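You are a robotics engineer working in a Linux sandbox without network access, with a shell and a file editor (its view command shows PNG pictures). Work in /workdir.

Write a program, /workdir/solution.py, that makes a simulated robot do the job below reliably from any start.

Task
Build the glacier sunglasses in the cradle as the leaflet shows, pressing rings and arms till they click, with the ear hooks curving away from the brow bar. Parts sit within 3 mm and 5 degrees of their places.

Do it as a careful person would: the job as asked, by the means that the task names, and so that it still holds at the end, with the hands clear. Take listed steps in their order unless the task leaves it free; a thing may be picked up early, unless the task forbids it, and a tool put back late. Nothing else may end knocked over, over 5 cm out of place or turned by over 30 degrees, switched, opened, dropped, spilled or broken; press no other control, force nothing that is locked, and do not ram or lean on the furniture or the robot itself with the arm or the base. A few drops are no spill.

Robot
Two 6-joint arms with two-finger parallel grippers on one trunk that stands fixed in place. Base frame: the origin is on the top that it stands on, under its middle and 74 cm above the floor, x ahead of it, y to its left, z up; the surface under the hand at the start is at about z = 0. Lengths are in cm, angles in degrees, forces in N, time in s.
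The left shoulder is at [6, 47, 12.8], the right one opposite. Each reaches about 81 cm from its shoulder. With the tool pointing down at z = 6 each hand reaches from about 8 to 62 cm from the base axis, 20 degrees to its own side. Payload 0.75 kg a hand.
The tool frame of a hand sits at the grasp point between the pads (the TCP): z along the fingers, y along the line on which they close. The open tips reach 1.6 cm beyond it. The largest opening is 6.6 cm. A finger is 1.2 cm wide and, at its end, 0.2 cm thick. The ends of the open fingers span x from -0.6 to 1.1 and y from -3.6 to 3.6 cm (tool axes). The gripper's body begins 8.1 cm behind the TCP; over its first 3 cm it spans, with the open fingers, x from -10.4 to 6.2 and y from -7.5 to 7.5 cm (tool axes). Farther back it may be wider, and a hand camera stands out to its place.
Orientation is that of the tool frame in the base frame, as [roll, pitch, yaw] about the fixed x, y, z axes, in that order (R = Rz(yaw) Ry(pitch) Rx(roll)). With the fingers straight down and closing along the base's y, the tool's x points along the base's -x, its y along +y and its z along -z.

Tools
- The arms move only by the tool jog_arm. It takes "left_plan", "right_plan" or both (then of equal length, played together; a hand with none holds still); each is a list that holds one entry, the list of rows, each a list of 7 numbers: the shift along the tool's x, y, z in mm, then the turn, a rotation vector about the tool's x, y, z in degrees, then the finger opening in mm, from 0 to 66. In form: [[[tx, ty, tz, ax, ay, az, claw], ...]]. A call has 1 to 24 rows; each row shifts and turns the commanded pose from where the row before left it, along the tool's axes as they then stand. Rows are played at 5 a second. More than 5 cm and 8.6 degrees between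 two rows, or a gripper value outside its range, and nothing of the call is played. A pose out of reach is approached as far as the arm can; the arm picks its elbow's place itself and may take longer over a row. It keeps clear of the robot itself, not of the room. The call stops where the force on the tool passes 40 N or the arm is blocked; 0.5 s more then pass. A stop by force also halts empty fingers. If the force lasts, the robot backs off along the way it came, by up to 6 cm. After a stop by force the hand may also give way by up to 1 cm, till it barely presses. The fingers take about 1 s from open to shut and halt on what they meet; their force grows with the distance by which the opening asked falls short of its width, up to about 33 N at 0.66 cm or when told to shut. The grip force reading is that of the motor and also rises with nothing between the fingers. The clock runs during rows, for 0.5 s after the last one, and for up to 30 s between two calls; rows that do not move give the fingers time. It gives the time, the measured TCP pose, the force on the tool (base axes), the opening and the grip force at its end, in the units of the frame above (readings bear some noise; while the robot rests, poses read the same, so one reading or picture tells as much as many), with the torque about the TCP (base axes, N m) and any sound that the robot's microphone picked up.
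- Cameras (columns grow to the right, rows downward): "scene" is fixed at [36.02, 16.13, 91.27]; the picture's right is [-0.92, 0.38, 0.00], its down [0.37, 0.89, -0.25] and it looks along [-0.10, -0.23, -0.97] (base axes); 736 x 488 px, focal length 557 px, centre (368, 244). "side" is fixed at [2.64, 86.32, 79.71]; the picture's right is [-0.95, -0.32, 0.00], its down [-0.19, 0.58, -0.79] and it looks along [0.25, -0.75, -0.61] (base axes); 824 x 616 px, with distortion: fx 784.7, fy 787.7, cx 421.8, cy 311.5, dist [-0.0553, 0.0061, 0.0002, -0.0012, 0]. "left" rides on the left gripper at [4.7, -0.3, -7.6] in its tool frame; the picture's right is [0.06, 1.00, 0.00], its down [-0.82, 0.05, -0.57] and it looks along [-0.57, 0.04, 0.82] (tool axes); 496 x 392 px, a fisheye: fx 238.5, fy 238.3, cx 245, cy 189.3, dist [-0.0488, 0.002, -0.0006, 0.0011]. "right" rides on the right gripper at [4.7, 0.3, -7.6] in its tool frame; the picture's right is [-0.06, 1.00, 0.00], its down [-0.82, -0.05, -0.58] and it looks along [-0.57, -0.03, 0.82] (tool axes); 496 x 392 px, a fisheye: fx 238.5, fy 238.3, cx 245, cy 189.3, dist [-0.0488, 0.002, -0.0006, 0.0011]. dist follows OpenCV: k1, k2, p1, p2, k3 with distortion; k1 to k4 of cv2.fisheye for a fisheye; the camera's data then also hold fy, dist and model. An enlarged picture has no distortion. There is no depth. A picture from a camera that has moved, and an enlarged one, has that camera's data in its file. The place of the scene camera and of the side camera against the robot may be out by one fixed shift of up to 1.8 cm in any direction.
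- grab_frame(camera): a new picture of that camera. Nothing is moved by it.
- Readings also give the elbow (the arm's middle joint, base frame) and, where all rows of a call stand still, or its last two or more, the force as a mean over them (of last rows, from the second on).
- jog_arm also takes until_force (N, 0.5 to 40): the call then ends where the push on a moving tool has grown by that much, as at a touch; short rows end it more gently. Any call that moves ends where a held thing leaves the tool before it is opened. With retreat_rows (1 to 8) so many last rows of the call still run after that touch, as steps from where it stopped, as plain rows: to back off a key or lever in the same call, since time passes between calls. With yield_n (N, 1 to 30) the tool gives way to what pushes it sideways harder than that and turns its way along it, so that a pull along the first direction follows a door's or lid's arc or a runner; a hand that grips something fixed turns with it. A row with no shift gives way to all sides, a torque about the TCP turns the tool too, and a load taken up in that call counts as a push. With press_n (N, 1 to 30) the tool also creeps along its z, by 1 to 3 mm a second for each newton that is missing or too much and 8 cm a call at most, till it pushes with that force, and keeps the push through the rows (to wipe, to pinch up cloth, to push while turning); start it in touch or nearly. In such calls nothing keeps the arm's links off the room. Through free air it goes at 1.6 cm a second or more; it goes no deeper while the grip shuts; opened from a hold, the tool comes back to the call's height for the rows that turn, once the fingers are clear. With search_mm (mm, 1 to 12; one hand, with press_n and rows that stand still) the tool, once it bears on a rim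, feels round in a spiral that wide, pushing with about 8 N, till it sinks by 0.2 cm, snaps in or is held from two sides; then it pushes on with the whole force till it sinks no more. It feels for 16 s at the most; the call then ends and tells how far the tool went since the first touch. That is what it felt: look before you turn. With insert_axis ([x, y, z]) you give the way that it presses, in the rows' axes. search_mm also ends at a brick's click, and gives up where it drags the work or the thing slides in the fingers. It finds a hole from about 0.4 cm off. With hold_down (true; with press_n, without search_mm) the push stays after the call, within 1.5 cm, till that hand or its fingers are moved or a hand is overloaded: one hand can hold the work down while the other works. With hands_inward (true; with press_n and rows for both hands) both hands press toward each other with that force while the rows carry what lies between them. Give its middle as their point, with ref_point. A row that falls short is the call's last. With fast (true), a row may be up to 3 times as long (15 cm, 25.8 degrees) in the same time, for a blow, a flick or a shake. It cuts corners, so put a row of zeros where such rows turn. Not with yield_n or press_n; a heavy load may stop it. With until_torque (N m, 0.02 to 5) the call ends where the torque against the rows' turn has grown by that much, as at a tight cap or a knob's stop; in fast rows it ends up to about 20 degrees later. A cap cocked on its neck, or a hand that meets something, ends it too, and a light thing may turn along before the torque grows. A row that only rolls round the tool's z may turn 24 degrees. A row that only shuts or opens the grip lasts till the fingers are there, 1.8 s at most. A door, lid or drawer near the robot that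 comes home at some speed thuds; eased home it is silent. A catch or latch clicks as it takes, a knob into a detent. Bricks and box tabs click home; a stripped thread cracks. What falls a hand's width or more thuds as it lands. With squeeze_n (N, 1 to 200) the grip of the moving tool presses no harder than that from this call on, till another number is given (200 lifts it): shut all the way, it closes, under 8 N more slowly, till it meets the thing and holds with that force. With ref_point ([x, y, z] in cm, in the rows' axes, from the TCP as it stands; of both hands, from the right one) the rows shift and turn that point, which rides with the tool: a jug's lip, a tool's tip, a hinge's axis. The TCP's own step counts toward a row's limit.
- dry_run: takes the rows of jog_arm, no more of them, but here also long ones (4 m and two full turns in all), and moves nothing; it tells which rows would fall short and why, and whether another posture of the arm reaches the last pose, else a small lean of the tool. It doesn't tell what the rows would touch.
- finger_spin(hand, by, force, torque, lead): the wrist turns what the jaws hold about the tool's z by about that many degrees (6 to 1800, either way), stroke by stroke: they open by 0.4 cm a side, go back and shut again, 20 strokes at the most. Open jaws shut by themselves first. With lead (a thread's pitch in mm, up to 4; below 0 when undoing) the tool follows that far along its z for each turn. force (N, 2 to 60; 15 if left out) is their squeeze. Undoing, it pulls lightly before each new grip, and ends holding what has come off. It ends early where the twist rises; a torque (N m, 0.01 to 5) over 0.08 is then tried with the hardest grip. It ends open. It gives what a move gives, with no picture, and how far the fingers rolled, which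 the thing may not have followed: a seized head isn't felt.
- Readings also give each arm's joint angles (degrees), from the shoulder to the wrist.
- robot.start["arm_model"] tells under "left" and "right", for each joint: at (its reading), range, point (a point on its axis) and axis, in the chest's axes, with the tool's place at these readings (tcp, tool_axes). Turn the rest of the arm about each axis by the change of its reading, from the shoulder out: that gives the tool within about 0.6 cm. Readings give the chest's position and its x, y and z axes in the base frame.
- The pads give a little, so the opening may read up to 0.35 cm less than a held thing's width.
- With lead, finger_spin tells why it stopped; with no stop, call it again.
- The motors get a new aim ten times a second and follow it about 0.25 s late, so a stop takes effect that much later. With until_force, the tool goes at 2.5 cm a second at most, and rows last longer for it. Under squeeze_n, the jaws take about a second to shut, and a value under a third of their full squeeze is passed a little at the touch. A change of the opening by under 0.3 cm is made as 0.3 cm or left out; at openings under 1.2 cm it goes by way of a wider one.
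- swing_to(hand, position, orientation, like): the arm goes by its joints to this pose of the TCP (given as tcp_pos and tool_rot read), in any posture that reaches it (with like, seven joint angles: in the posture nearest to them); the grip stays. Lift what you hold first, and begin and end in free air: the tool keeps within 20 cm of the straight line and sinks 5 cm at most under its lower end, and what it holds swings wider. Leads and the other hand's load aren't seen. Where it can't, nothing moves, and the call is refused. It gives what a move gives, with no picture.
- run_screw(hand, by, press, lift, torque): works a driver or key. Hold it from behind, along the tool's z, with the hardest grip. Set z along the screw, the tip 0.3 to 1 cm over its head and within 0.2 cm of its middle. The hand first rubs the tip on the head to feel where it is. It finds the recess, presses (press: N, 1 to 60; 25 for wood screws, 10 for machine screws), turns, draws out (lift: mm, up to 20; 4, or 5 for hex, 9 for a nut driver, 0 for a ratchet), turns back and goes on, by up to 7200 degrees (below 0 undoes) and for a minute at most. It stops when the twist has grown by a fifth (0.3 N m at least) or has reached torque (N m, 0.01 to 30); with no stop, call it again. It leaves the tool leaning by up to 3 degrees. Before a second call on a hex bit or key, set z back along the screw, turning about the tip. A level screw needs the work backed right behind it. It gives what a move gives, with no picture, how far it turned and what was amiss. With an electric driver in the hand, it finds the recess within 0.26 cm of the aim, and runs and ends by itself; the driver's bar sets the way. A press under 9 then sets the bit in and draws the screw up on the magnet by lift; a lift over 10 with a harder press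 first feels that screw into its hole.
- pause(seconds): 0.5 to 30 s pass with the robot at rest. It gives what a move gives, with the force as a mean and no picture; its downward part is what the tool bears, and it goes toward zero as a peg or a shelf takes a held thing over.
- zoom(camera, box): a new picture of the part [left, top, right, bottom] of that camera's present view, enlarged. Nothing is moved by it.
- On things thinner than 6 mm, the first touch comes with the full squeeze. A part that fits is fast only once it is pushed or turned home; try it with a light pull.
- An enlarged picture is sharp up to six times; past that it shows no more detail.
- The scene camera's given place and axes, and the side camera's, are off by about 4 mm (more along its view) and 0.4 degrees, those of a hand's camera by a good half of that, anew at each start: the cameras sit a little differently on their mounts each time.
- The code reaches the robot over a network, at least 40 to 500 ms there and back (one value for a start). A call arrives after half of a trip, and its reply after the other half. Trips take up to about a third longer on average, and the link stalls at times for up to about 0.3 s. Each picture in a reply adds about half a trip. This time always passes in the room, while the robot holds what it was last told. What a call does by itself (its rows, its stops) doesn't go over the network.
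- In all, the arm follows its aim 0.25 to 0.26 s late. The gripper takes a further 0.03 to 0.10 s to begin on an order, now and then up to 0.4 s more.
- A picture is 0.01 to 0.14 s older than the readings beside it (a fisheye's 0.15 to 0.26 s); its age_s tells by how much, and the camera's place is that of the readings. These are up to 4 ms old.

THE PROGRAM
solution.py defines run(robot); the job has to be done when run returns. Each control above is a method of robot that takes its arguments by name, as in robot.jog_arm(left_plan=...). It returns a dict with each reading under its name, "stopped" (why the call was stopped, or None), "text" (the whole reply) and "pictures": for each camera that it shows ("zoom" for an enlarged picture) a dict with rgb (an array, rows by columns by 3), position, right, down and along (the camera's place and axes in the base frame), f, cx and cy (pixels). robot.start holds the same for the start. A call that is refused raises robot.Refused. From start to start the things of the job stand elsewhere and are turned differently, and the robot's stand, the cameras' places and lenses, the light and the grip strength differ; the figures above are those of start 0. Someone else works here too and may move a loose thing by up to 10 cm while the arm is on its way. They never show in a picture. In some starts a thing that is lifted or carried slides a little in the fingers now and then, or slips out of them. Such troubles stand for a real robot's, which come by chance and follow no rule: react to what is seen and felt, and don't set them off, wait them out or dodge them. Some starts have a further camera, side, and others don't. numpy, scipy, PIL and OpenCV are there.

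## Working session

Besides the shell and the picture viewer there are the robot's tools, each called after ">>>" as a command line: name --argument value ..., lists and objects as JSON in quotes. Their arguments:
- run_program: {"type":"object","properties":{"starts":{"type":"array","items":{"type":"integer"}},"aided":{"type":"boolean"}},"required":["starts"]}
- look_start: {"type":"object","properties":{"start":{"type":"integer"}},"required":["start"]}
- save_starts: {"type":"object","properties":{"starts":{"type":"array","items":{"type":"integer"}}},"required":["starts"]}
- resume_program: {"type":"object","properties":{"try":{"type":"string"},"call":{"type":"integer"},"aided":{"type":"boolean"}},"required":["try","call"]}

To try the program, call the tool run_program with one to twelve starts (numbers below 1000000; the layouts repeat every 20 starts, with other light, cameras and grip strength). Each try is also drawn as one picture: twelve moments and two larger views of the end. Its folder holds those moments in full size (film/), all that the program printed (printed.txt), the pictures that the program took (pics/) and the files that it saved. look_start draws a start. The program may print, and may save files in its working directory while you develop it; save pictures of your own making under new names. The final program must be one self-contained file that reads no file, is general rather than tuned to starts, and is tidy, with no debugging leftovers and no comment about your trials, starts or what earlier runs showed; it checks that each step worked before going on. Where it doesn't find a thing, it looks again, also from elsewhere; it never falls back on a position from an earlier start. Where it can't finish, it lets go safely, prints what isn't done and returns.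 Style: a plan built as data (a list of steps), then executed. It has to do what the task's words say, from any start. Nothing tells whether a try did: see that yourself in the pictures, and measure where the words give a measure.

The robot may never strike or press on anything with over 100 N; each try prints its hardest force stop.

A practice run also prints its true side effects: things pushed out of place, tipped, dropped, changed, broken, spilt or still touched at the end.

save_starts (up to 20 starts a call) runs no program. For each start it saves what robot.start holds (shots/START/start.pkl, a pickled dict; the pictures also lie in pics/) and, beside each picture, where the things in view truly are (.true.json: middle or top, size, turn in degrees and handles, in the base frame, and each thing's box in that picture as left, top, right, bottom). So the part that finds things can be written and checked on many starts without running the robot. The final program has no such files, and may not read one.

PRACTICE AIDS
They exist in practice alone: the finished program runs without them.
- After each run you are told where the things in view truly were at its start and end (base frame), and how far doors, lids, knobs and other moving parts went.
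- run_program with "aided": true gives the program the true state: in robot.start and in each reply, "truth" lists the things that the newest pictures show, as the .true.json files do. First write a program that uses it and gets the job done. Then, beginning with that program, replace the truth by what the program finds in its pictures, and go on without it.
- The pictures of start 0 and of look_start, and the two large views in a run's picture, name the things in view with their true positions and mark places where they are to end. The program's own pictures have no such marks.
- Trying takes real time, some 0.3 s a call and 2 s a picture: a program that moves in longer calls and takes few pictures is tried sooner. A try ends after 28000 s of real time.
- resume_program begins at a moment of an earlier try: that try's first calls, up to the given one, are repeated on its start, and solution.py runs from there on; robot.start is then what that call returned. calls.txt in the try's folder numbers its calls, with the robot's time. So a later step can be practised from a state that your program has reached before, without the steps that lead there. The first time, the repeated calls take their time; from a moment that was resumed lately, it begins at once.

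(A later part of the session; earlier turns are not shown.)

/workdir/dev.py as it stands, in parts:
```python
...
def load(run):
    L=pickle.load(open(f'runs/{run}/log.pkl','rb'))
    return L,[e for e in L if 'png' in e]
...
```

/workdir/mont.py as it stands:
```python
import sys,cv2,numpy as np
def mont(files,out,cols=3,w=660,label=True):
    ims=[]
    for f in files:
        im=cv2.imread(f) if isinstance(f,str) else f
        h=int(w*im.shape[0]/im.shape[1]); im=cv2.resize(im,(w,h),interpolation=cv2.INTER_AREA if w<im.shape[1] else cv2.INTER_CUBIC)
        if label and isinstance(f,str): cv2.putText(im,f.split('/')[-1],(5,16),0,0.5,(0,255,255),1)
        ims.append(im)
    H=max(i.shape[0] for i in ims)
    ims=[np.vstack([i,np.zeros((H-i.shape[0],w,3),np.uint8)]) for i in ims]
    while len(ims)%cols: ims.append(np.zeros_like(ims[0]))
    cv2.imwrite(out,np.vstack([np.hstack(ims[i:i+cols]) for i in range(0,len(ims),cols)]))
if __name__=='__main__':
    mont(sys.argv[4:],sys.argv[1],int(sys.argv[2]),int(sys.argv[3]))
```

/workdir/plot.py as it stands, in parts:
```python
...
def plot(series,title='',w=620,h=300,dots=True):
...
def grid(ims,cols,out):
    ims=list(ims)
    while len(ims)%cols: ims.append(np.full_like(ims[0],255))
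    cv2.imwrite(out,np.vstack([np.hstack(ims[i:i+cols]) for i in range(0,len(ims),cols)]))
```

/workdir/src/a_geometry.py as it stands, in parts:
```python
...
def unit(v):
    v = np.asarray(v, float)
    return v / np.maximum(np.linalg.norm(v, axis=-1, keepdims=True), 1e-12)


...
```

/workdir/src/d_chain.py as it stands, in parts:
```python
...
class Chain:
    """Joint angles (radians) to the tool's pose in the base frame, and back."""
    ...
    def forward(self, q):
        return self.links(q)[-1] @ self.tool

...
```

```bash
cd /workdir && cat src/d_chain.py src/e_hand.py src/f_scene.py
```

```text
# ---------------------------------------------------------------------------
# Kinematics of one arm
# ---------------------------------------------------------------------------

JOINTS = [0, 1, 3, 4, 5, 6]    # waist, shoulder, elbow, forearm roll, wrist pitch, wrist roll


class Chain:
    """Joint angles (radians) to the tool's pose in the base frame, and back."""

    def __init__(self, start, side):
        model, chest = start['arm_model'][side], np.array(start['chest position'])
        self.zero = np.radians(model['at'])[JOINTS]
        self.limits = np.radians(model['range'])[JOINTS]
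        self.points = np.array(model['point'])[JOINTS] + chest
        self.axes = unit(np.array(model['axis'])[JOINTS])
        self.tool = pose(np.array(model['tcp']) + chest, nearest_rotation(np.array(model['tool_axes']).T))
        self.wrist = apply(inv(self.tool), self.points[4])
        self.span = sum(np.linalg.norm(self.points[a] - self.points[b]) for a, b in ((1, 2), (2, 4)))

    def links(self, q):
        """How far each link has moved from where the model gives it."""
        T, moved = pose(), []
        for point, axis, angle in zip(self.points, self.axes, q - self.zero):
            R = rot(axis * angle)
            T = T @ pose(point - R @ point, R)
            moved.append(T)
        return np.array(moved)

    def forward(self, q):
        return self.links(q)[-1] @ self.tool

    def jacobian(self, q):
        """The tool's pose, and its shift and turn (base axes) for each joint."""
        links = self.links(q)
        T = links[-1] @ self.tool
        axes = np.einsum('nij,nj->ni', links[:, :3, :3], self.axes)
        points = np.einsum('nij,nj->ni', links[:, :3, :3], self.points) + links[:, :3, 3]
        return T, np.hstack([np.cross(axes, T[:3, 3] - points), axes]).T

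    def forearm(self, q):
        """A frame at the wrist whose z points away from the elbow."""
        link = self.links(q)[2]
        along, across = unit(self.points[4] - self.points[2]), self.axes[2]
        return link @ pose(self.points[4], np.column_stack([across, np.cross(along, across), along]))

    def guess(self, T):
        reach, rest = (p - self.points[1] for p in (apply(T, self.wrist), self.points[4]))
        waist = (np.arctan2(reach[1], reach[0]) - np.arctan2(rest[1], rest[0])) * self.axes[0, 2]
        q = np.r_[self.zero[0] + waist, np.radians([25, 60, 0, 70, 0])]
        q[5] = rotvec(self.forward(q)[:3, :3].T @ T[:3, :3])[2] * (self.axes[5] @ self.tool[:3, 2])
        return q

    def inverse(self, T, near=None):
        """The joint angles for a pose, with the wrist bent down; None if there are none."""
        if np.linalg.norm(apply(T, self.wrist) - self.points[1]) > self.span - 0.1:
            return None
        q = self.guess(T) if near is None else near.copy()
        for _ in range(40):
            F, J = self.jacobian(q)
            miss = np.r_[T[:3, 3] - F[:3, 3], rotvec(T[:3, :3] @ F[:3, :3].T)]
            if np.abs(miss).max() < 1e-5:
                break
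            step = np.linalg.solve(J.T @ J + 1e-6 * np.eye(6), J.T @ miss)
            q += step * min(1, 0.5 / np.abs(step).max())
        else:
            return None
        if near is None:
            if np.sin(q[4]) < 0:
                q = q * (1, 1, 1, 1, -1, 1) + (0, 0, 0, np.pi, 0, np.pi)
            q = (q + np.pi) % (2 * np.pi) - np.pi
        return q

    def strain(self, q):
        """How awkward a posture is: 0 at ease, infinite near a limit or a stretched-out joint."""
        if q is None:
            return np.inf
        room = np.degrees(np.minimum(q - self.limits[:, 0], self.limits[:, 1] - q))
        _, _, elbow, roll, pitch, _ = np.degrees(q)
        if room.min() < 7 or elbow < 20 or pitch < 14 or abs(roll) > 135:
            return np.inf
        return (max(0, 42 - elbow) / 15) ** 2 + (max(0, 35 - pitch) / 15) ** 2 + (roll / 110) ** 2
# ---------------------------------------------------------------------------
# One hand: its commands, its readings, its camera and where it truly is
# ---------------------------------------------------------------------------

WIDEST = 6.6

# Spreads of what parts a hand from its readings: the base's pose in the world, an offset
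# in each joint, and a rest in the tool's frame that fades as the posture changes.
MOUNT_SPREAD = np.r_[2.5, 2.5, 0.15, np.radians([0.2, 0.2, 4.0])]
OFFSET_SPREAD = np.radians([1.0, 1.0, 1.0, 2.5, 2.5, 2.5])
REST_SPREAD = np.r_[np.full(3, 0.12), np.radians(np.full(3, 0.5))]
REST_FADES = np.radians(60)


class Trouble(Exception):
    """Something did not go as it should; the step may be tried again."""


class Slipped(Trouble):
    """The held part has left the fingers."""


def read_pose(reply, side):
    angles = reply[side + '_tool_rot']
    return pose(reply[side + '_tcp_pos'], Rotation.from_euler('xyz', angles, degrees=True).as_matrix())


def camera_pose(picture):
    axes = np.column_stack([picture['right'], picture['down'], picture['along']])
    return pose(picture['position'], nearest_rotation(axes))


class Hand:
    def __init__(self, robot, side):
        self.robot, self.side = robot, side
        self.chain = Chain(robot.start, side)
        self.aim = read_pose(robot.start, side)
        self.q = np.radians(robot.start[side + '_joint angles'])[JOINTS]
        self.opening = self.width = WIDEST
        self.force = np.zeros(3)
        self.sounds = []
        self.held, self.held_width = None, 0.0
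        self.mount = pose()
        self.errors = np.zeros(18)
        self.doubt = np.diag(np.r_[MOUNT_SPREAD, OFFSET_SPREAD, REST_SPREAD] ** 2)
        self.camera_as_told = inv(self.aim) @ camera_pose(robot.start['pictures'][side])
        self.tool = Body('tool')
        self.camera = Body('camera', None, self.camera_as_told, self.tool)
        self.fingers = [Body(name, SHAPES[name], parent=self.tool, matched=False) for name in ('finger+', 'finger-')]
        self.palm = Body('palm', SHAPES['palm'], parent=self.tool, matched=False)
        self.forearm = Body('forearm', SHAPES['forearm'], matched=False)
        self.bodies = self.fingers + [self.palm, self.forearm]
        self.note(self.aim)

    @property
    def base(self):
        return self.mount @ twist(self.errors[:6])

    def true_pose(self, q, errors=None):
        e = self.errors if errors is None else errors
        return self.mount @ twist(e[:6]) @ self.chain.forward(q + e[6:12]) @ twist(e[12:])

    def joints(self, T, near=None):
        """The joint readings at which the tool truly has the pose T; None if it is out of reach."""
        q = self.chain.inverse(inv(self.base) @ T @ inv(twist(self.errors[12:])), near)
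        return None if q is None else q - self.errors[6:12]

    def outline_at(self, q, width):
        """The shapes of the hand and its forearm, and their poses, in a posture."""
        T = self.true_pose(q)
        poses = [T @ pose((0, s * width / 2, 0)) for s in BOTH] + [T, self.base @ self.chain.forearm(q)]
        return list(zip([body.shape for body in self.bodies], poses))

    def note(self, reading):
        """Take in a new reading of the tool's pose."""
        q = self.chain.inverse(reading, self.q)
        q = self.q if q is None else q
        keep = np.r_[np.ones(12), np.full(6, np.exp(-np.linalg.norm(q - self.q) / REST_FADES))]
        self.errors = self.errors * keep
        self.doubt = self.doubt * np.outer(keep, keep)
        self.doubt[12:, 12:] += np.diag(REST_SPREAD ** 2 * (1.005 - keep[12:] ** 2))
        self.q = q
        self.tool.local = self.true_pose(q)
        self.forearm.local = self.base @ self.chain.forearm(q)
        for finger, s in zip(self.fingers, BOTH):
            finger.local = pose((0, s * self.width / 2, 0))

    def sensitivity(self):
        back = inv(self.true_pose(self.q))
        return np.column_stack([untwist(back @ self.true_pose(self.q, self.errors + 1e-4 * e)) * 1e4
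                                for e in np.eye(18)])

    def expect(self):
        """Set the tool's pose and doubt to what the readings tell."""
        H = self.sensitivity()
        self.tool.local, self.tool.doubt = self.true_pose(self.q), H @ self.doubt @ H.T

    def learn(self):
        """Correct the errors by the pose and doubt that the pictures gave the tool."""
        H = self.sensitivity()
        before = H @ self.doubt @ H.T
        gain = self.doubt @ H.T @ np.linalg.inv(before)
        for _ in range(4):
            self.errors = self.errors + gain @ untwist(inv(self.true_pose(self.q)) @ self.tool.T)
        self.doubt = self.doubt - gain @ (before - self.tool.doubt) @ gain.T

    def shot(self, focus=None, radius=None):
        """A whole picture, or an enlarged one of what lies within radius of the point focus."""
        if focus is None:
            picture = self.robot.grab_frame(camera=self.side)['pictures'][self.side]
        else:
            whole = Shot(self.robot.start['pictures'][self.side], self.camera)
            half = whole.f[0] * np.arctan2(radius, np.linalg.norm(focus - self.camera.T[:3, 3]))
            half = np.clip(half, 42, 150)
            u, v = np.clip(whole.pixels(np.asarray(focus)), half, whole.size - half)
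            box_ = [int(u - half), int(v - half), int(u + half), int(v + half)]
            picture = self.robot.zoom(camera=self.side, box=box_)['pictures']['zoom']
        self.note(camera_pose(picture) @ inv(self.camera_as_told))
        return Shot(picture, self.camera)

    def play(self, aims, opening=None, **options):
        """Send the aims (base frame) as rows. Gives the reason for a stop, or None."""
        if opening is not None:
            self.opening = float(np.clip(opening, 0, WIDEST))
        for first in range(0, len(aims), 24):
            rows, aim = [], self.aim
            for T in aims[first:first + 24]:
                d = untwist(inv(aim) @ T)
                rows.append([*(10 * d[:3]).tolist(), *np.degrees(d[3:]).tolist(), 10 * self.opening])
                aim = T
            reply = self.robot.jog_arm(**{self.side + '_plan': [rows]}, **options)
            self.aim = aim
            self.absorb(reply)
            if reply['stopped']:
                self.aim = read_pose(reply, self.side)
                return reply['stopped']
        return None

    def absorb(self, reply):
        self.width = reply[self.side + '_grip_width']
        self.force = np.array(reply[self.side + '_ft_force'])
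        self.sounds += re.findall(r'click|thud|crack', reply['text'].lower())
        self.note(read_pose(reply, self.side))

    def ramp(self, aim, stride, least=2, **options):
        """Move the aim in a straight line, by at most stride (cm) a row."""
        distance, angle = gap(self.aim, aim)
        n = max(least, int(np.ceil(max(distance, angle * 0.4) / stride)))
        return self.play([blend(self.aim, aim, (k + 1) / n) for k in range(n)], **options)

    def correction(self, T, point=(0, 0, 0), share=1.0, turn_share=1.0):
        """The aim, changed by what the tool lacks to have the pose T; point is given in its frame."""
        q = self.joints(T, self.q)
        if q is None:
            raise Trouble('a pose is out of reach')
        now, goal = self.chain.forward(self.q), self.chain.forward(q)
        R = rot(turn_share * rotvec(goal[:3, :3] @ now[:3, :3].T)) @ self.aim[:3, :3]
        at = apply(self.aim, point) + share * (apply(goal, point) - apply(now, point))
        return pose(at - R @ np.asarray(point, float), R)
# ---------------------------------------------------------------------------
# The scene: what stands where, kept up to date by looking
# ---------------------------------------------------------------------------

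# Room (cm) that each piece of a hand keeps from things, beyond what a move asks for.
SLACK = {SHAPES['palm']: 0.6, SHAPES['forearm']: 1.5}
HANDS_APART = 2.0


def separation(a, A, b, B, within):
    """Distance between the shapes a and b at the poses A and B, at most within."""
    V = inv(B) @ A
    if (np.abs(apply(V, a.middle) - b.middle) > b.half + np.abs(V[:3, :3]) @ a.half + within).any():
        return within
    return min(b.distance(apply(V, a.points), within).min(), a.distance(apply(inv(V), b.points), within).min())


class Scene:
    def __init__(self, robot):
        self.robot = robot
        self.hands = [Hand(robot, side) for side in ('left', 'right')]
        self.board = Body('board', SHAPES['board'])
        self.fixtures = [self.board] + [Body(name, SHAPES[name], matched=False) for name in ('table', 'leaflet')]
        self.parts = []

    def other(self, hand):
        return self.hands[1 - self.hands.index(hand)]

    def bodies(self):
        return self.fixtures + self.parts + [body for hand in self.hands for body in hand.bodies]

    def look(self, *views):
        """Take a picture for each view (hand, focus, radius) and fit hands and parts to them all."""
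        return self.study([(hand, hand.shot(focus, radius)) for hand, focus, radius in views])

    def study(self, shots):
        hands = [hand for hand in self.hands if any(hand is h for h, _ in shots)]
        for part in self.parts:
            part.loosen(0.01, 0.15)
        kept = [(part.local, part.doubt) for part in self.parts]
        for widen in (1, 6):
            for hand in hands:
                hand.doubt[12:, 12:] += (widen - 1) * np.diag(REST_SPREAD ** 2) * 2
                hand.expect()
            result = fit([shot for _, shot in shots], self.bodies(), [hand.tool for hand in hands] + self.parts)
            if sum(result.found.values()) >= max(30, 0.45 * sum(result.sought.values())):
                for hand in hands:
                    hand.learn()
                return result
            for part, (local, doubt) in zip(self.parts, kept):
                part.local, part.doubt = local, doubt
        for hand in hands:
            hand.expect()
        return Fit(result.sought, {}, result.detail)

    def clearance(self, outline, ignore=(), within=1.5):
        """Least room between the (shape, pose) pairs of an outline and the things of the scene."""
        least = within
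        for body in self.fixtures + self.parts:
            if body not in ignore and all(other.name != 'tool' for other in body.lineage()):
                B = body.T
                for shape, T in outline:
                    slack = SLACK.get(shape, 0)
                    least = min(least, separation(shape, T, body.shape, B, within + slack) - slack)
        return least

    def room(self, hand, q, width=None, ignore=(), within=1.5, alone=False):
        """Least room around a hand and what it holds, in a posture."""
        outline = hand.outline_at(q, hand.width if width is None else width)
        if hand.held is not None:
            outline.append((hand.held.shape, hand.true_pose(q) @ hand.held.local))
        least = self.clearance(outline, ignore, within)
        for body in [] if alone else self.other(hand).bodies:
            for shape, T in outline:
                least = min(least, separation(shape, T, body.shape, body.T, within + HANDS_APART) - HANDS_APART)
        return least
```

```bash
cd /workdir && cat src/g_motion.py src/h_grasps.py exp1.py tail_dev.py build.py
```

```text
# ---------------------------------------------------------------------------
# Moving: long ways through free air, and short ones with care
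# ---------------------------------------------------------------------------

# How far (degrees) each joint's aim can lie below and above its reading in free air.
FREE_LAG = np.radians([[-0.4, -1.9, -1.0, -0.7, -1.0, -0.7], [0.4, 0.9, 1.0, 0.7, 1.0, 0.7]])
SAG = 0.5        # cm by which the aim is kept above a way, as the arm hangs below it
BERTH = 1.3      # cm of room kept on long ways


def check(hand, stopped):
    """Raise the trouble that a move's stop or the fingers' width tells of."""
    if hand.held is not None and hand.width < hand.held_width - 0.25:
        raise Slipped(f'the {hand.held.name} slipped out of the {hand.side} hand')
    if stopped:
        raise Trouble(f'the {hand.side} hand was stopped: {stopped}')


def sweep(hand, a, b):
    """Postures from a to b, evenly in the joints and close enough together for rows."""
    coarse = [hand.true_pose(q) for q in np.linspace(a, b, 7)]
    distance, angle = np.max([gap(A, B) for A, B in zip(coarse, coarse[1:])], axis=0) * 6
    return list(np.linspace(a, b, 1 + max(1, int(np.ceil(max(distance / 2.2, angle / 7)))))[1:])


def raised(hand, q, height):
    """A posture with the tool at least at that height, straight above if it can be reached."""
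    T = hand.true_pose(q)
    rise = height - T[2, 3]
    inward = unit((apply(hand.base, hand.chain.points[1]) - T[:3, 3]) * (1, 1, 0))
    for pull in (0, 0.4, 0.8, 1.4) if rise > 0.5 else ():
        above = hand.joints(shifted(T, rise * (Z + pull * inward)), q)
        if np.isfinite(hand.chain.strain(above)):
            return above
    return q


def find_way(scene, hand, goal):
    """Legs (lists of postures) that lead to the goal without touching anything; None if none do."""
    ends = [(hand.true_pose(q)[:3, 3], scene.room(hand, q) - 0.1) for q in (hand.q, goal)]

    def free(q):
        at = hand.true_pose(q)[:3, 3]
        return scene.room(hand, q) >= min(BERTH, *[room + 0.2 * np.linalg.norm(at - end) for end, room in ends])

    top = max(end[2] for end, _ in ends)
    for height in (0, top, top + 3, top + 6, top + 10, top + 15, top + 21):
        stops = [hand.q, raised(hand, hand.q, height), raised(hand, goal, height), goal]
        legs = [sweep(hand, a, b) for a, b in zip(stops, stops[1:]) if a is not b]
        if all(free(q) for leg in legs for q in leg):
            return legs
    return None


def travel(scene, hand, T):
    goal = hand.joints(T)
    legs = None if goal is None else find_way(scene, hand, goal)
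    if legs is None:
        raise Trouble(f'there is no free way for the {hand.side} hand')
    for leg in legs:
        aims = [shifted(hand.chain.forward(q), SAG * Z) for q in leg]
        if np.any(np.array(gap(hand.aim, aims[0])) > (4.5, 8.2)):
            aims.insert(0, blend(hand.aim, aims[0], 0.5))
        check(hand, hand.play(aims + aims[-1:]))
        aimed = hand.chain.inverse(hand.aim, hand.q)
        if aimed is not None:
            hand.aim = hand.chain.forward(hand.q + np.clip(aimed - hand.q, *FREE_LAG))


def lack(hand, T, point=(0, 0, 0)):
    """What a point of the tool lacks to be where it is at the pose T: sideways, upward, and the angle."""
    miss = apply(T, point) - apply(hand.tool.T, point)
    return np.hypot(*miss[:2]), miss[2], gap(hand.tool.T, T)[1]


def glide(hand, T, within=0.1, height=0.1, point=(0, 0, 0), tries=8):
    """Bring the tool to the pose T by slow moves, each corrected by the readings; True once there."""
    for attempt in range(tries):
        aside, up, angle = lack(hand, T, point)
        if aside < within and abs(up) < height and angle < 1.0:
            return True
        aim = hand.correction(T, point, share=1.0 if attempt < 2 else 0.8, turn_share=float(angle > 0.5))
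        lead = aim[2, 3] - hand.chain.forward(hand.q)[2, 3] - up
        if abs(up) > height:
            aim[2, 3] += max(0, 0.4 - lead) if up > 0 else min(0, 0.1 - lead)
        if not -1.5 < lead < 2.5:
            return False
        check(hand, hand.ramp(aim, np.clip(gap(hand.aim, aim)[0] / 10, 0.1, 0.7)))
    aside, up, _ = lack(hand, T, point)
    return aside < within and abs(up) < height


def set_opening(hand, opening, **options):
    hand.play([hand.aim] * 2, opening, **options)
# ---------------------------------------------------------------------------
# Grasps, and routes by which a part gets to its place
# ---------------------------------------------------------------------------

BACK_OFF = 3.5    # cm from which a grasp is approached, and to which the hand withdraws
SPARE = 1.2       # cm by which the fingers open wider than a part


@dataclass(eq=False)
class Grasp:
    """The tool's pose in a part's frame, and the part's width between the pads."""
    pose: np.ndarray
    width: float
    cost: float

    @property
    def opening(self):
        return min(WIDEST, max(self.width + SPARE, 1.8))


def pinches(at, width, bite, yaws, leans, cost=0.0):
    """Grasps whose pads meet the point at, bite (cm) from their ends, closing across each yaw."""
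    return [Grasp(pose(at, tool_axes(yaw, lean)) @ pose((-0.07, 0, bite - FINGERTIP)), width,
                  cost + (lean / 45) ** 2 + (lean < 0)) for yaw in yaws for lean in leans]


ACROSS_X, ACROSS_Y, ALL_ROUND = (90, -90), (0, 180), range(0, 360, 20)
LEANS = (0, 15, 28, 40, 52, -20, -40)
GRASPS = {
    'frame': [g for s in BOTH for g in pinches((0, s * RIM_Y, 0.35), 5.5, 0.33, ACROSS_X, (0, 12, 24, -12))],
    'lens': pinches((0, 0, 0.1), 4.5, 0.25, ALL_ROUND, (0, 12, 24)),
    'ring': pinches((0, 0, 0.42), 5.28, 0.3, ALL_ROUND, (0, 12, 24)),
    'arm': pinches((0, 0, 4.2), 0.39, 0.8, ACROSS_Y, LEANS) + pinches((0, 0, 4.2), 0.89, 0.8, ACROSS_X, LEANS, 0.5),
    'shield': (pinches((0, 0, 2.2), 0.9, 0.7, ACROSS_Y, LEANS)
               + pinches((0, 0, 0.8), 4.3, 0.3, ACROSS_X, LEANS, 1.0)),
    'hook': (pinches((0, 0, 1.4), 0.65, 0.6, ACROSS_Y, LEANS)
             + pinches((0, 0, 1.3), 0.86, 0.5, ACROSS_X, (40, 52, -40), 0.3)),
}
# Turns about its upright axis that leave a part as it was.
SAME = {'frame': (0,), 'lens': ALL_ROUND, 'ring': ALL_ROUND, 'arm': (0, 180), 'shield': (0, 180), 'hook': (0,)}


def backed(T, distance=BACK_OFF):
    return T @ pose((0, 0, -distance))


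class Planner:
    """Costs of holding one part at some poses, by either hand and with any grasp."""

    def __init__(self, scene, part):
        self.scene, self.part, self.known = scene, part, {}

    def cost(self, hand, grasp, P, rise):
        """Cost of the grasp with the part at P, from where it has to move rise (cm) along its axis."""
        T = P @ grasp.pose
        key = hand.side, rise, grasp.width, (T.round(2) + 0.0).tobytes()
            self.known[key] = self.judge(hand, grasp, T, rise)

    def judge(self, hand, grasp, T, rise):
        if T[2, 2] > -0.45:
            return np.inf
        postures = [hand.joints(T)]
        for other in (backed(T), shifted(T, rise * Z)):
            if np.isinf(hand.chain.strain(postures[-1])):
                return np.inf
            postures.append(hand.joints(other, postures[0]))
        cost = max(map(hand.chain.strain, postures))
        for q, least in zip(postures, (-0.03, 0.3, 0.0)):
            if np.isinf(cost):
                break
            outline = hand.outline_at(q, grasp.opening)
            room = self.scene.clearance(outline, [self.part], 0.8)
            cost += np.inf if room < least else 0.8 - room
        return cost

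    def best(self, P, rise, targets, target_rise):
        """The cheapest (cost, hand, grasp, target) that takes the part from P to one of the targets."""
        best = (np.inf, None, None, None)
        for grasp in sorted(GRASPS[self.part.name], key=lambda g: g.cost):
            for hand in self.scene.hands:
                if grasp.cost < best[0]:
                    first = grasp.cost + self.cost(hand, grasp, P, rise)
                    for target in targets:
                        if first < best[0]:
                            total = first + self.cost(hand, grasp, target, target_rise)
                            best = min(best, (total, hand, grasp, target), key=lambda b: b[0])
        return best
def aided_scene(robot):
    sc=Scene(robot); tr=robot.start['truth']; c=[t for t in tr if t['name']=='frame cradle'][0]['centre']; o=np.array([c[0],c[1],0])
    for h in sc.hands: h.mount=pose(-o); h.doubt[:6,:6]*=0.01; h.note(h.aim)
    for t in tr:
        k={'glacier frame':'frame','dark lens':'lens','lens ring':'ring','temple arm':'arm','side shield':'shield','ear hook':'hook'}.get(t['name'])
        if k:
            R=turn(Z,t['yaw']+90); b=Body(k,SHAPES[k],pose(np.array(t['centre'])-o-R@SHAPES[k].middle,R)); b.loosen((.08,.08,.06),1.2); sc.parts.append(b)
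    return sc
def calibrate(sc,hand):
    shots=[]; bodies=[]
    for w in (WIDEST,1.6):
        set_opening(hand,w); hand.play([hand.aim])
        for focus,r in ((apply(hand.tool.T,(0,0,0)),5),):
            sh=hand.shot(focus,r)
        B=[Body(f.name,f.shape,f.local,hand.tool) for f in hand.fingers]
        hand.camera.loosen(*((.25,.25) if w==WIDEST else (.03,.03)))
        F=fit([sh],B,[hand.camera],spacing=5); say('cal',hand.side,tw(inv(hand.camera_as_told)@hand.camera.local),[F.share(b) for b in B])
    set_opening(hand,WIDEST)
HOME={'left':pose((-6,24,20),tool_axes(-35,10)),'right':pose((-6,-24,20),tool_axes(35,10))}
def peek(sc,hand,part,r=None): return sc.look((hand,None,0),(hand,part.middle,r or np.linalg.norm(part.shape.half)+1))
def pick(sc,hand,part,g,lift,squeeze=15):
    set_opening(hand,g.opening)
    travel(sc,hand,backed(part.T@g.pose)); part.loosen(.05,1); peek(sc,hand,part); say('part',part.name,tw(part.T))
    glide(hand,backed(part.T@g.pose,1.4),.15,.2); peek(sc,hand,part); say('part',part.name,tw(part.T))
    ok=glide(hand,part.T@g.pose,.07,.06); say('at grasp',ok,tw(inv(part.T@g.pose)@hand.tool.T))
    set_opening(hand,0,squeeze_n=squeeze); say('width',hand.width,sc.robot.last[hand.side+'_grip_force'],tw(inv(part.T@g.pose)@hand.tool.T))
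    part.put(part.T,hand.tool); hand.held,hand.held_width=part,hand.width
    part.loosen(.1,2.5,pose(apply(hand.tool.T,(0,0,1.2))),afresh=True)
    glide(hand,shifted(hand.tool.T,lift*Z),.3,.3); peek(sc,hand,part); say('in hand',hand.width,tw(inv(g.pose)@inv(part.local)))
def show(sc,hand,part,name):
    """hold the part up for the other camera"""
    o=sc.other(hand); s=1 if hand.side=='left' else -1; back=hand.tool.T
    travel(sc,o,pose((-8,-s*8,18),tool_axes(s*80,45)))
    for yaw,tilt in ((-s*80,50),(-s*30,45)):
        travel(sc,hand,pose((-7,s*3,23),tool_axes(yaw,tilt)))
        sc.look((hand,None,0),(o,None,0)); part.loosen(.1,1)
        sc.look((hand,part.middle,3),(o,apply(part.T,(0,0,.5)),1),(o,part.middle,np.linalg.norm(part.shape.half)+1))
        say('shown',tw(part.local))
    travel(sc,o,HOME[o.side])
def run(robot):
    robot=Recorder(robot); sc=aided_scene(robot); L,Rr=sc.hands
    try:
        for h in sc.hands:
            h.doubt[12:,12:]*=4; sc.study([(h,Shot(robot.start['pictures'][h.side],h.camera))])
        for h in sc.hands:
            travel(sc,h,HOME[h.side]); calibrate(sc,h); sc.look((h,None,0))
        frame=[p for p in sc.parts if p.name=='frame'][0]
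        def seat(part,P,rise,mouth,drop):
            cost,hand,g,P=Planner(sc,part).best(part.T,3,[P@pose(R=turn(Z,a)) for a in SAME[part.name]],3); say('plan',part.name,cost,hand.side,tw(g.pose))
            pick(sc,hand,part,g,3)
            aim=lambda h:shifted(P,h*Z)@inv(part.local)
            travel(sc,hand,aim(mouth+2.5)); part.loosen(.05,1); peek(sc,hand,part)
            pt=part.local[:3,3]
            glide(hand,aim(mouth+.6),.08,.15,pt); peek(sc,hand,part); say('hover',tw(inv(P)@part.T))
            ok=glide(hand,aim(drop),.04,.08,pt,12); peek(sc,hand,part); say('low',ok,tw(inv(P)@part.T),hand.force)
            set_opening(hand,g.width+.7); hand.held=None; part.put(P); part.loosen(.1,2,afresh=True)
            glide(hand,backed(hand.tool.T,2.5),.3,.3); peek(sc,hand,part); say('placed',tw(inv(P)@part.T),hand.sounds)
            return hand
        seat(frame,pose((0,0,MAT_TOP)),3,.6,.05); dump_state(sc,f'state_{robot.n}.pkl')
        lenses=sorted([p for p in sc.parts if p.name=='lens'],key=lambda p:p.T[1,3])
        for p,s in zip(lenses,(-1,1)): seat(p,frame.T@pose((0,s*RIM_Y,LIP_TOP)),3,.6,.6)
        travel(sc,L,HOME['left']); dump_state(sc,f'state_{robot.n}.pkl')
        rings=sorted([p for p in sc.parts if p.name=='ring'],key=lambda p:-p.T[1,3])
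        for p,s in zip(rings,(1,-1)): seat(p,frame.T@pose((0,s*RIM_Y,.4)),3,.4,.2)
        dump_state(sc,f'state_{robot.n}.pkl')
    except Exception: say(traceback.format_exc())
# ---- development harness (never part of the final program) ----
import pickle,os,io,time,traceback
np.set_printoptions(precision=2,suppress=True,linewidth=160)
class Recorder:
    def __init__(s,robot): s.r=robot; s.start=robot.start; s.Refused=robot.Refused; s.n=0; s.t=robot.start.get('t',0); s.f=open('replies.pkl','wb'); pickle.dump(robot.start,s.f)
    def __getattr__(s,name):
        def call(**kw):
            r=getattr(s.r,name)(**kw); s.n+=1; s.t=r.get('t',s.t); s.last=r
            slim=dict(r,pictures={k:{a:b for a,b in p.items() if a!='rgb'} for k,p in r.get('pictures',{}).items()})
            pickle.dump((name,kw,slim),s.f); s.f.flush(); return r
        return call
class Saver(pickle.Pickler):
    def persistent_id(s,o):
        if isinstance(o,Shape): return ('shape',[k for k,v in SHAPES.items() if v is o][0])
        if type(o).__name__ in('Recorder','Replay'): return ('robot',)
        if isinstance(o,type) and globals().get(o.__name__) is o and o.__name__ in MINE: return ('class',o.__name__)
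        if callable(o) and getattr(o,'__globals__',None) is globals(): return ('class',o.__name__)
MINE=('Body','Hand','Scene','Chain','Grasp','Step','Job','Seat','Shot')
def dump_state(o,path):
    with open(path,'wb') as f: Saver(f).dump(o)
def load_state(path,robot):
    u=type('U',(pickle.Unpickler,),dict(persistent_load=lambda s,i:SHAPES[i[1]] if i[0]=='shape' else robot if i[0]=='robot' else globals()[i[1]]))
    return u(open(path,'rb')).load()
def overlay(shot,F=None,k=1,bodies=None):
    im=np.ascontiguousarray(shot.rgb[:,:,::-1]).astype(np.uint8)
    im=cv2.resize(im,None,fx=k,fy=k,interpolation=cv2.INTER_CUBIC) if k!=1 else im
    pt=lambda a:(int(((a[0]+.5)*k-.5)*16),int(((a[1]+.5)*k-.5)*16))
    if F:
        for s,b,sm,uv,miss,floor in F.detail:
            if s is shot:
                for a,m,fl in zip(uv,miss,floor):
                    cv2.circle(im,pt(a),20,(0,255,0) if abs(m)<2.5*fl else (255,0,255) if abs(m)<500 else (0,0,255),-1,cv2.LINE_AA,4)
    for b in bodies or []:
        V=inv(shot.camera.T)@b.T; e=b.shape.outline(inv(V)[:3,3])
        for i,j,_ in e:
            Q=apply(V,np.linspace(b.shape.corners[i],b.shape.corners[j],8))
            if (Q[:,2]>.3).all(): cv2.polylines(im,[np.clip([pt(a) for a in shot.project(Q)],-1e6,1e6).astype(np.int32)],False,(255,255,0),1,cv2.LINE_AA,4)
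    return im
def tw(T):
    d=untwist(T); return '[%.2f %.2f %.2f | %.1f %.1f %.1f]'%(*d[:3],*np.degrees(d[3:]))
LOG=[None]
def say(*a):
    if LOG[0] is None: LOG[0]=open('dev.txt','w')
    print(*a,file=LOG[0],flush=True)
_study=Scene.study
def study(self,shots):
    before=[h.tool.T for h,_ in shots]; t=time.process_time(); F=_study(self,shots); n=self.robot.n
    os.makedirs('fits',exist_ok=True)
    for k,(h,s) in enumerate(shots): cv2.imwrite(f'fits/{n:04d}_{k}.jpg',overlay(s,F),[1,88])
    seen={id(h):(h,b) for (h,_),b in zip(shots,before)}
    say(f'  look@{n} t={self.robot.t:.0f} {time.process_time()-t:.1f}s',*[h.side[0]+tw(inv(b)@h.tool.T) for h,b in seen.values()],' '.join(f'{b.name[:2]}{F.found.get(b,0)}/{k}' for b,k in F.sought.items() if k>9))
    return F
Scene.study=study
"""build.py [exp.py ...]  -> solution.py = src + dev tail"""
import sys,glob
parts=[open(f).read().rstrip('\n') for f in sorted(glob.glob('/workdir/src/[a-z]_*.py'))]
parts+=[open(f).read() for f in sys.argv[1:]]
open('/workdir/solution.py','w').write('\n\n\n'.join(parts).rstrip('\n')+'\n')
```

View /workdir/start0/pics/000_scene.png

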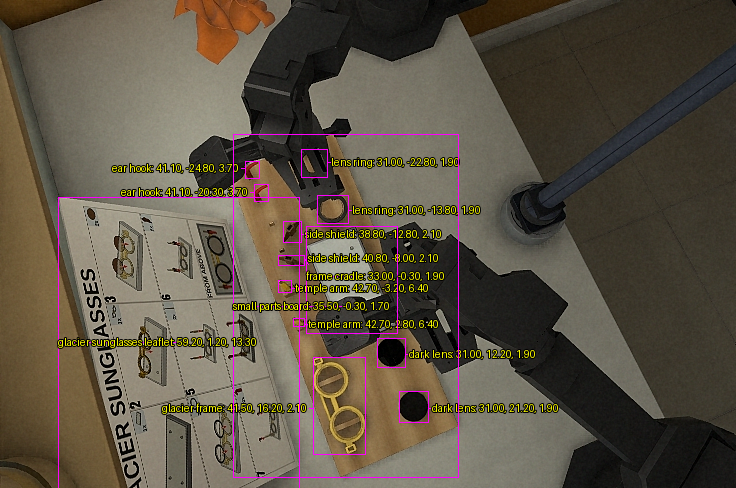

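```bash
cd /workdir && cat exp_ctrl2.py an8.py plot.py dev.py fv.py trace.py; sed -n 1,93p src/kin0.py; ls runs; cat fake.py
```

```text
import pickle
def reading(r,h): return pose(r[h+'_tcp_pos'],Rotation.from_euler('xyz',r[h+'_tool_rot'],degrees=True).as_matrix())
def run(robot):
    H=('left','right'); ch={h:Chain(robot.start,h) for h in H}; aim={h:reading(robot.start,h) for h in H}
    q={h:np.radians(robot.start[h+'_joint angles'])[JOINTS] for h in H}; u=dict(q); log=[]
    def play(plans,tag):
        rows={}
        for h in H:
            rows[h+'_plan']=[[]]
            for j in plans[h]:
                T=ch[h].forward(j); d=untwist(inv(aim[h])@T); aim[h]=T; u[h]=j
                rows[h+'_plan'][0].append([*(d[:3]*10).tolist(),*np.degrees(d[3:]).tolist(),66])
        r=robot.jog_arm(**rows)
        if r['stopped']: print(r['stopped'])
        for h in H: q[h]=ch[h].inverse(reading(r,h),q[h])
        log.append(dict(tag=tag,t=r['t'],q=dict(q),u=dict(u),g=dict(G),plans=plans))
    home={'left':pose((34,12,20),tool_axes(-90,35)),'right':pose((33,-14,20),tool_axes(50,8))}
    G={h:ch[h].inverse(home[h]) for h in H}
    play({h:list(np.linspace(q[h],G[h],22)[1:]) for h in H},'go')
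    def mv(j,ds,tag):
        e=np.eye(6)[j]; play({h:[u[h]+e*np.radians(d) for d in ds] for h in H},tag)
    for j,st in ((1,.2),(0,.04),(4,.1),(2,.15),(3,.1)):
        for n in (5,1):
            for sg in (1,-1):
                for k in range(11): mv(j,np.linspace(0,sg*st,n+1)[1:],('ramp',j,n))
            if j==1:
                for k in range(3): mv(j,np.linspace(0,st,n+1)[1:],('ramp',j,n))
    for j,amp in ((0,(.1,.15,.2,.25,.3,.4)),(4,(.2,.3,.4,.5,.7,.9))):
        for sg in (1,-1,1,-1):
            for a in amp: mv(j,[sg*a,0],('pulse',j,sg*a))
    pickle.dump(dict(log=log,start={k:v for k,v in robot.start.items() if k!='pictures'}),open('log.pkl','wb'))
from dev import *
from plot import plot,grid
D=pickle.load(open('runs/009_start10/log.pkl','rb')); L=D['log']
grid([plot([np.degrees([e[k][h][j]-L[0]['g'][h][j] for e in L]) for k in 'uq'],f'{h} j{j} u q',w=1900,h=250) for h in('right',) for j in range(5)],1,'pics/p.png')
import numpy as np, cv2
COL=[(200,60,0),(0,0,220),(0,150,0),(160,0,160),(0,140,200),(90,90,90),(200,200,0)]
def plot(series,title='',w=620,h=300,dots=True):
    im=np.full((h,w,3),255,np.uint8)
    S=[(np.arange(len(s)),np.array(s,float)) if not isinstance(s,tuple) else (np.array(s[0],float),np.array(s[1],float)) for s in series]
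    X=np.concatenate([s[0] for s in S]);Y=np.concatenate([s[1] for s in S])
    x0,x1,y0,y1=np.nanmin(X),np.nanmax(X),np.nanmin(Y),np.nanmax(Y); x1+=1e-9;y1+=1e-9
    f=lambda x,y:(int(50+(x-x0)/(x1-x0)*(w-60)),int(h-20-(y-y0)/(y1-y0)*(h-40)))
    for t in np.linspace(y0,y1,5):
        cv2.line(im,f(x0,t),f(x1,t),(225,225,225)); cv2.putText(im,'%.3g'%t,(2,f(x0,t)[1]+4),0,.38,(0,0,0))
    for t in np.linspace(x0,x1,5): cv2.putText(im,'%.3g'%t,(f(t,y0)[0]-15,h-5),0,.38,(0,0,0))
    for (x,y),c in zip(S,COL*3):
        P=[f(a,b) for a,b in zip(x,y) if np.isfinite(b)]
        if dots!='only':
            for a,b in zip(P,P[1:]): cv2.line(im,a,b,c,1,cv2.LINE_AA)
        if dots:
            for a in P: cv2.circle(im,a,2,c,-1)
    cv2.putText(im,title,(55,13),0,.45,(0,0,0)); return im
def grid(ims,cols,out):
    ims=list(ims)
    while len(ims)%cols: ims.append(np.full_like(ims[0],255))
    cv2.imwrite(out,np.vstack([np.hstack(ims[i:i+cols]) for i in range(0,len(ims),cols)]))
import glob,os,pickle
exec(''.join(open(f).read()+'\n' for f in sorted(glob.glob('/workdir/src/[a-z]_*.py'))))
from mont import mont
def load(run):
    L=pickle.load(open(f'runs/{run}/log.pkl','rb'))
    return L,[e for e in L if 'png' in e]
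def img(e): return cv2.imdecode(e['png'],1)
def pic(e): return dict(e['pic'],rgb=img(e)[:,:,::-1])
def campose(p): return pose(p['position'],nearest_rotation(np.array([p['right'],p['down'],p['along']]).T))
def eul(r): return Rotation.from_euler('xyz',r,degrees=True).as_matrix()
def rd(r,h): return pose(r[h+'_tcp_pos'],eul(r[h+'_tool_rot']))
def overlay(shot,F=None,k=1,bodies=None):
    im=np.ascontiguousarray(shot.rgb[:,:,::-1]).astype(np.uint8)
    im=cv2.resize(im,None,fx=k,fy=k,interpolation=cv2.INTER_CUBIC) if k!=1 else im
    pt=lambda a:(int(((a[0]+.5)*k-.5)*16),int(((a[1]+.5)*k-.5)*16))
    if F:
        for s,b,sm,uv,miss,floor in F.detail:
            if s is shot:
                uv=shot.pixels(apply(b.T,sm['P']))
                for a,m,fl,n in zip(uv,miss,floor,sm['normal']):
                    cv2.circle(im,pt(a),20,(0,255,0) if abs(m)<2.5*fl else (255,0,255) if abs(m)<500 else (0,0,255),-1,cv2.LINE_AA,4)
    for b in bodies or []:
        V=inv(shot.camera.T)@b.T; e=b.shape.outline(inv(V)[:3,3])
        for i,j,_ in e:
            Q=apply(V,np.linspace(b.shape.corners[i],b.shape.corners[j],8))
            if (Q[:,2]>.3).all(): cv2.polylines(im,[np.clip([pt(a) for a in shot.project(Q)],-1e6,1e6).astype(np.int32)],False,(255,255,0),1,cv2.LINE_AA,4)
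    return im
np.set_printoptions(precision=3,suppress=True,linewidth=160)
def replies(run):
    f=open(f'/workdir/runs/{run}/replies.pkl','rb'); out=[]
    try:
        while True: out.append(pickle.load(f))
    except EOFError: return out
import sys,glob
from mont import mont
run=sys.argv[1]; cols=int(sys.argv[2]); w=int(sys.argv[3]); fs=[]
for a in sys.argv[4:]:
    n,_,k=a.partition('_'); fs+=sorted(glob.glob(f'runs/{run}/fits/{int(n):04d}_{k or "*"}.jpg'))
mont(fs,'pics/m1.png',cols,w)
from dev import *
import sys
R=replies(sys.argv[1]); h=sys.argv[2]; a,b=map(int,sys.argv[3:5]); aim=read_pose(R[0],h); ch=Chain(R[0],h); prev=aim; pa=aim; q=np.radians(R[0][h+'_joint angles'])[JOINTS]
for n,(name,kw,r) in enumerate(R[1:],1):
    if name!='jog_arm' or h+'_plan' not in kw: continue
    for row in kw[h+'_plan'][0]: aim=aim@twist(np.r_[np.array(row[:3])/10,np.radians(row[3:6])])
    T=read_pose(r,h); q0=q; q=ch.inverse(T,q); u=ch.inverse(aim,q)
    rad=unit(np.r_[(T[:3,3]-ch.points[1])[:2],0]); B=np.array([rad,np.cross(Z,rad),Z]); f=lambda v,k=1:' '.join(f'%6.{k}f'%x for x in v)
    if a<=n<=b: print('%3d r%2d'%(n,len(kw[h+'_plan'][0])),'daim',f(B@(aim[:3,3]-pa[:3,3])*10),'| dq',f(B@(T[:3,3]-prev[:3,3])*10),'| lag',f(np.degrees(u-q),2),'| F',f(B@r[h+'_ft_force'],0),'w',r[h+'_grip_width'],r['stopped'] or '', [l for l in r['text'].split('\n') if 'sound' in l.lower() or 'click' in l] or '')
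    prev=T; pa=aim
    if r['stopped']: aim=T
import numpy as np, cv2, pickle, time
from scipy.spatial.transform import Rotation as Rot
JOINTS=[0,1,3,4,5,6]
def rotv(v): return Rot.from_rotvec(v).as_matrix()
def logr(R): return Rot.from_matrix(R).as_rotvec()
def pose(p=(0,0,0),R=None):
    T=np.eye(4); T[:3,3]=p
    if R is not None: T[:3,:3]=R
    return T
def inv(T):
    return pose(-T[:3,:3].T@T[:3,3],T[:3,:3].T)
def eul(r): return Rot.from_euler('xyz',r,degrees=True).as_matrix()
DOWN=eul([180,0,180])
def ori(yaw=0,tilt=0,roll=0):
    return eul([0,0,yaw])@eul([0,-tilt,0])@eul([roll,0,0])@DOWN
class Chain:
    def __init__(s,start,h):
        m=start['arm_model'][h]; c=np.array(start['chest position'])
        s.q0=np.radians(m['at'])[JOINTS]; s.pt=np.array(m['point'])[JOINTS]+c
        ax=np.array(m['axis'])[JOINTS]; s.ax=ax/np.linalg.norm(ax,axis=1)[:,None]
        u,_,v=np.linalg.svd(np.array(m['tool_axes']).T)
        s.T0=pose(np.array(m['tcp'])+c,u@v); s.lim=np.radians(m['range'])[JOINTS]
    def fk(s,q,jac=False):
        T=np.eye(4); P=[];A=[]
        Rs=rotv(s.ax*(q-s.q0)[:,None])
        for i in range(6):
            P.append(T[:3,:3]@s.pt[i]+T[:3,3]); A.append(T[:3,:3]@s.ax[i])
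            T=T@pose(s.pt[i]-Rs[i]@s.pt[i],Rs[i])
        T=T@s.T0
        if not jac: return T
        P=np.array(P);A=np.array(A)
        return T,np.hstack([np.cross(A,T[:3,3]-P),A]).T
    def ik(s,T,q):
        q=q.copy()
        for _ in range(60):
            F,J=s.fk(q,True)
            e=np.r_[T[:3,3]-F[:3,3],logr(T[:3,:3]@F[:3,:3].T)]
            if np.abs(e).max()<1e-6: break
            d=np.linalg.solve(J,e); q+=d*min(1,0.3/np.abs(d).max())
        return q
def reading(r,h): return pose(r[h+'_tcp_pos'],eul(r[h+'_tool_rot']))
def row(A,B,claw):
    D=inv(A)@B
    return [*map(float,D[:3,3]*10),*map(float,np.degrees(logr(D[:3,:3]))),float(claw)]
def between(A,B,step=3.0,ang=7):
    rv=logr(B[:3,:3]@A[:3,:3].T); d=B[:3,3]-A[:3,3]
    n=int(max(1,np.ceil(np.linalg.norm(d)/step),np.ceil(np.degrees(np.linalg.norm(rv))/ang)))
    return [pose(A[:3,3]+d*k/n,rotv(rv*k/n)@A[:3,:3]) for k in range(1,n+1)]
def proj(c,P):
    d=np.array(P,float)-c['position']
    x,y,z=d@c['right'],d@c['down'],d@c['along']
    if c.get('model')=='fisheye':
        r=np.hypot(x,y); th=np.arctan2(r,z); k=c['dist']
        td=th*(1+k[0]*th**2+k[1]*th**4+k[2]*th**6+k[3]*th**8)
        return c['cx']+c['f']*td*x/r, c['cy']+c['fy']*td*y/r
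    return c['cx']+c['f']*x/z, c['cy']+c['f']*y/z
class X:
    def __init__(s,robot):
        s.robot=robot; s.r=robot.start; s.log=[]; s.claw={'left':66,'right':66}
        s.cmd={h:reading(s.r,h) for h in s.claw}; s.ch={h:Chain(robot.start,h) for h in s.claw} if 'arm_model' in robot.start else None
        s.rec('start'); s.cam={}
    def rec(s,tag,**kw):
        s.log.append(dict(tag=tag,r={k:v for k,v in s.r.items() if k!='pictures'},cmd=dict(s.cmd),**kw))
    def play(s,h,poses,claw=None,tag='',**kw):
        if claw is not None: s.claw[h]=claw
        rows=[]
        for B in poses: rows.append(row(s.cmd[h],B,s.claw[h])); s.cmd[h]=B
        for i in range(0,len(rows),24):
            s.r=s.robot.jog_arm(**{h+'_plan':[rows[i:i+24]]},**kw)
        if s.r['stopped']: print('STOPPED',s.r['stopped'])
        s.rec(tag,h=h)
    def go(s,h,p,R,claw=None,**kw): s.play(h,between(s.cmd[h],pose(p,R)),claw,**kw)
    def q(s,h): return np.radians(s.r[h+'_joint angles'])[JOINTS]
    def grab(s,cam,tag=''):
        r=s.robot.grab_frame(camera=cam); c=r['pictures'][cam]; s.cam[cam]=c
        s.rec(tag,cam=cam,pic={k:v for k,v in c.items() if k!='rgb'},png=cv2.imencode('.png',c['rgb'][:,:,::-1])[1],truth=r.get('truth')); return c
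    def zoombox(s,cam,box,tag=''):
        try: c=s.robot.zoom(camera=cam,box=box)['pictures']['zoom']
        except Exception as e: print('zoom',box,e); return
        s.rec(tag,cam=cam,box=box,pic={k:v for k,v in c.items() if k!='rgb'},png=cv2.imencode('.png',c['rgb'][:,:,::-1])[1]); return c
    def zoom(s,cam,P,size,tag=''):
        c=s.cam[cam]; H,W=c['rgb'].shape[:2]
        u,v=proj(c,P); d=np.linalg.norm(np.array(P)-c['position']); k=size*c['f']/d
        a=1 if cam in('left','right') else W/H
        return s.zoombox(cam,[int(max(0,u-k*a)),int(max(0,v-k)),int(min(W,u+k*a)),int(min(H,v+k))],tag)
    def save(s): pickle.dump(s.log,open('log.pkl','wb'))
CAM=np.array([4.7,0,-7.6])
def look_pose(cam,target,yaw=None):
    d=np.array(target,float)-cam
    if yaw is None: yaw=np.degrees(np.arctan2(d[1],d[0]))
    hor=d[0]*np.cos(np.radians(yaw))+d[1]*np.sin(np.radians(yaw))
    R=ori(yaw,np.degrees(np.arctan2(hor,-d[2]))-35)
    return np.array(cam)-R@CAM,R
002_start10
003_start10
004_start10
004_start12
004_start13
005_start12
006_start9
007_start10
007_start12
008_start10
008_start13
009_start10
"""kinematics-only stand-in for the robot; vision is stubbed"""
import sys,os,pickle,json,numpy as np,time
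def setup(G,st):
    class Fake:
        Refused=Exception
        def __init__(s):
            s.start=pickle.load(open(f'/workdir/shots/{st}/start.pkl','rb')); s.t=0
            tr=[]
            for c in ('left','right','scene','side'):
                f=f'/workdir/shots/{st}/pics/000_{c}.true.json'
                if os.path.exists(f): tr+=[t for t in json.load(open(f))['things'] if not any(t['name']==u['name'] and t['centre']==u['centre'] for u in tr)]
            s.start['truth']=tr; s.T={h:G['read_pose'](s.start,h) for h in('left','right')}; s.w={h:6.6 for h in s.T}
            s.cam={h:G['inv'](s.T[h])@G['camera_pose'](s.start['pictures'][h]) for h in s.T}; s.pics=0
        def reply(s):
            r=dict(stopped=None,text='click',t=s.t,pictures={})
            for h,T in s.T.items():
                r.update({h+'_tcp_pos':T[:3,3].tolist(),h+'_tool_rot':G['Rotation'].from_matrix(T[:3,:3]).as_euler('xyz',degrees=True).tolist(),h+'_grip_width':s.w[h],h+'_ft_force':[0,0,0],h+'_grip_force':0})
            return r
        def jog_arm(s,**kw):
            for h in s.T:
                for row in kw.get(h+'_plan',[[]])[0]:
                    assert np.linalg.norm(row[:3])<=50 and np.linalg.norm(row[3:6])<=8.6,row
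                    s.T[h]=s.T[h]@G['twist'](np.r_[np.array(row[:3])/10,np.radians(row[3:6])]); s.w[h]=row[6]/10; s.t+=.2
            s.t+=.7; return s.reply()
        def pause(s,seconds): s.t+=seconds; return s.reply()
        def pic(s,h):
            C=s.T[h]@s.cam[h]; s.pics+=1; return dict(s.start['pictures'][h],position=C[:3,3],right=C[:3,0],down=C[:3,1],along=C[:3,2])
        def grab_frame(s,camera): return dict(s.reply(),pictures={camera:s.pic(camera)})
        def zoom(s,camera,box): return dict(pictures={'zoom':s.pic(camera)})
    def fit(shots,bodies,free,**kw): return G['Fit']({b:100 for b in bodies if b.matched},{b:100 for b in bodies if b.matched},[])
    G['fit']=fit
    return Fake()
if __name__=='__main__':
    G={'__name__':'sol'}; import types; m=types.ModuleType('sol'); sys.modules['sol']=m; G=m.__dict__
    exec(compile(open('/workdir/solution.py').read(),'/workdir/solution.py','exec'),G)
    os.makedirs('/tmp/fake',exist_ok=True); os.chdir('/tmp/fake'); r=setup(G,int(sys.argv[1])); t=time.time(); G['run'](r); print('sim t',r.t,'pics',r.pics,'cpu',time.time()-t)
```

```bash
cd /workdir && cat > an9.py <<'E'
from dev import *
from plot import plot,grid
D=pickle.load(open('runs/009_start10/log.pkl','rb')); L=D['log']
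ims=[]
for h in ('right','left'):
    ch=Chain(D['start'],h)
    G=ch.forward(L[0]['g'][h]); rad=unit(np.r_[(G[:3,3]-ch.points[1])[:2],0]); B=np.array([rad,np.cross(Z,rad),Z])
    U=np.array([B@(ch.forward(e['u'][h])[:3,3]-G[:3,3]) for e in L])*10
    Q=np.array([B@(ch.forward(e['q'][h])[:3,3]-G[:3,3]) for e in L])*10
    for k,n in enumerate('rtz'): ims.append(plot([U[:,k],Q[:,k]],f'{h} {n} aim read (mm)',w=1900,h=230))
grid(ims,1,'pics/p.png')
E
python an9.py; head -30 runs/009_start10/calls.txt | cut -c1-300
```

```text
1 4.8 s jog_arm
2 6.5 s jog_arm
3 8.2 s jog_arm
4 9.8 s jog_arm
5 11.5 s jog_arm
6 13.1 s jog_arm
7 14.8 s jog_arm
8 16.4 s jog_arm
9 18.1 s jog_arm
10 19.7 s jog_arm
11 21.4 s jog_arm
12 23.0 s jog_arm
13 24.7 s jog_arm
14 26.3 s jog_arm
15 28.0 s jog_arm
16 29.6 s jog_arm
17 31.3 s jog_arm
18 32.9 s jog_arm
19 34.6 s jog_arm
20 36.2 s jog_arm
21 37.9 s jog_arm
22 39.5 s jog_arm
23 41.2 s jog_arm
24 42.8 s jog_arm
25 44.5 s jog_arm
26 46.1 s jog_arm
27 47.0 s jog_arm
28 47.8 s jog_arm
29 48.7 s jog_arm
30 49.5 s jog_arm
```

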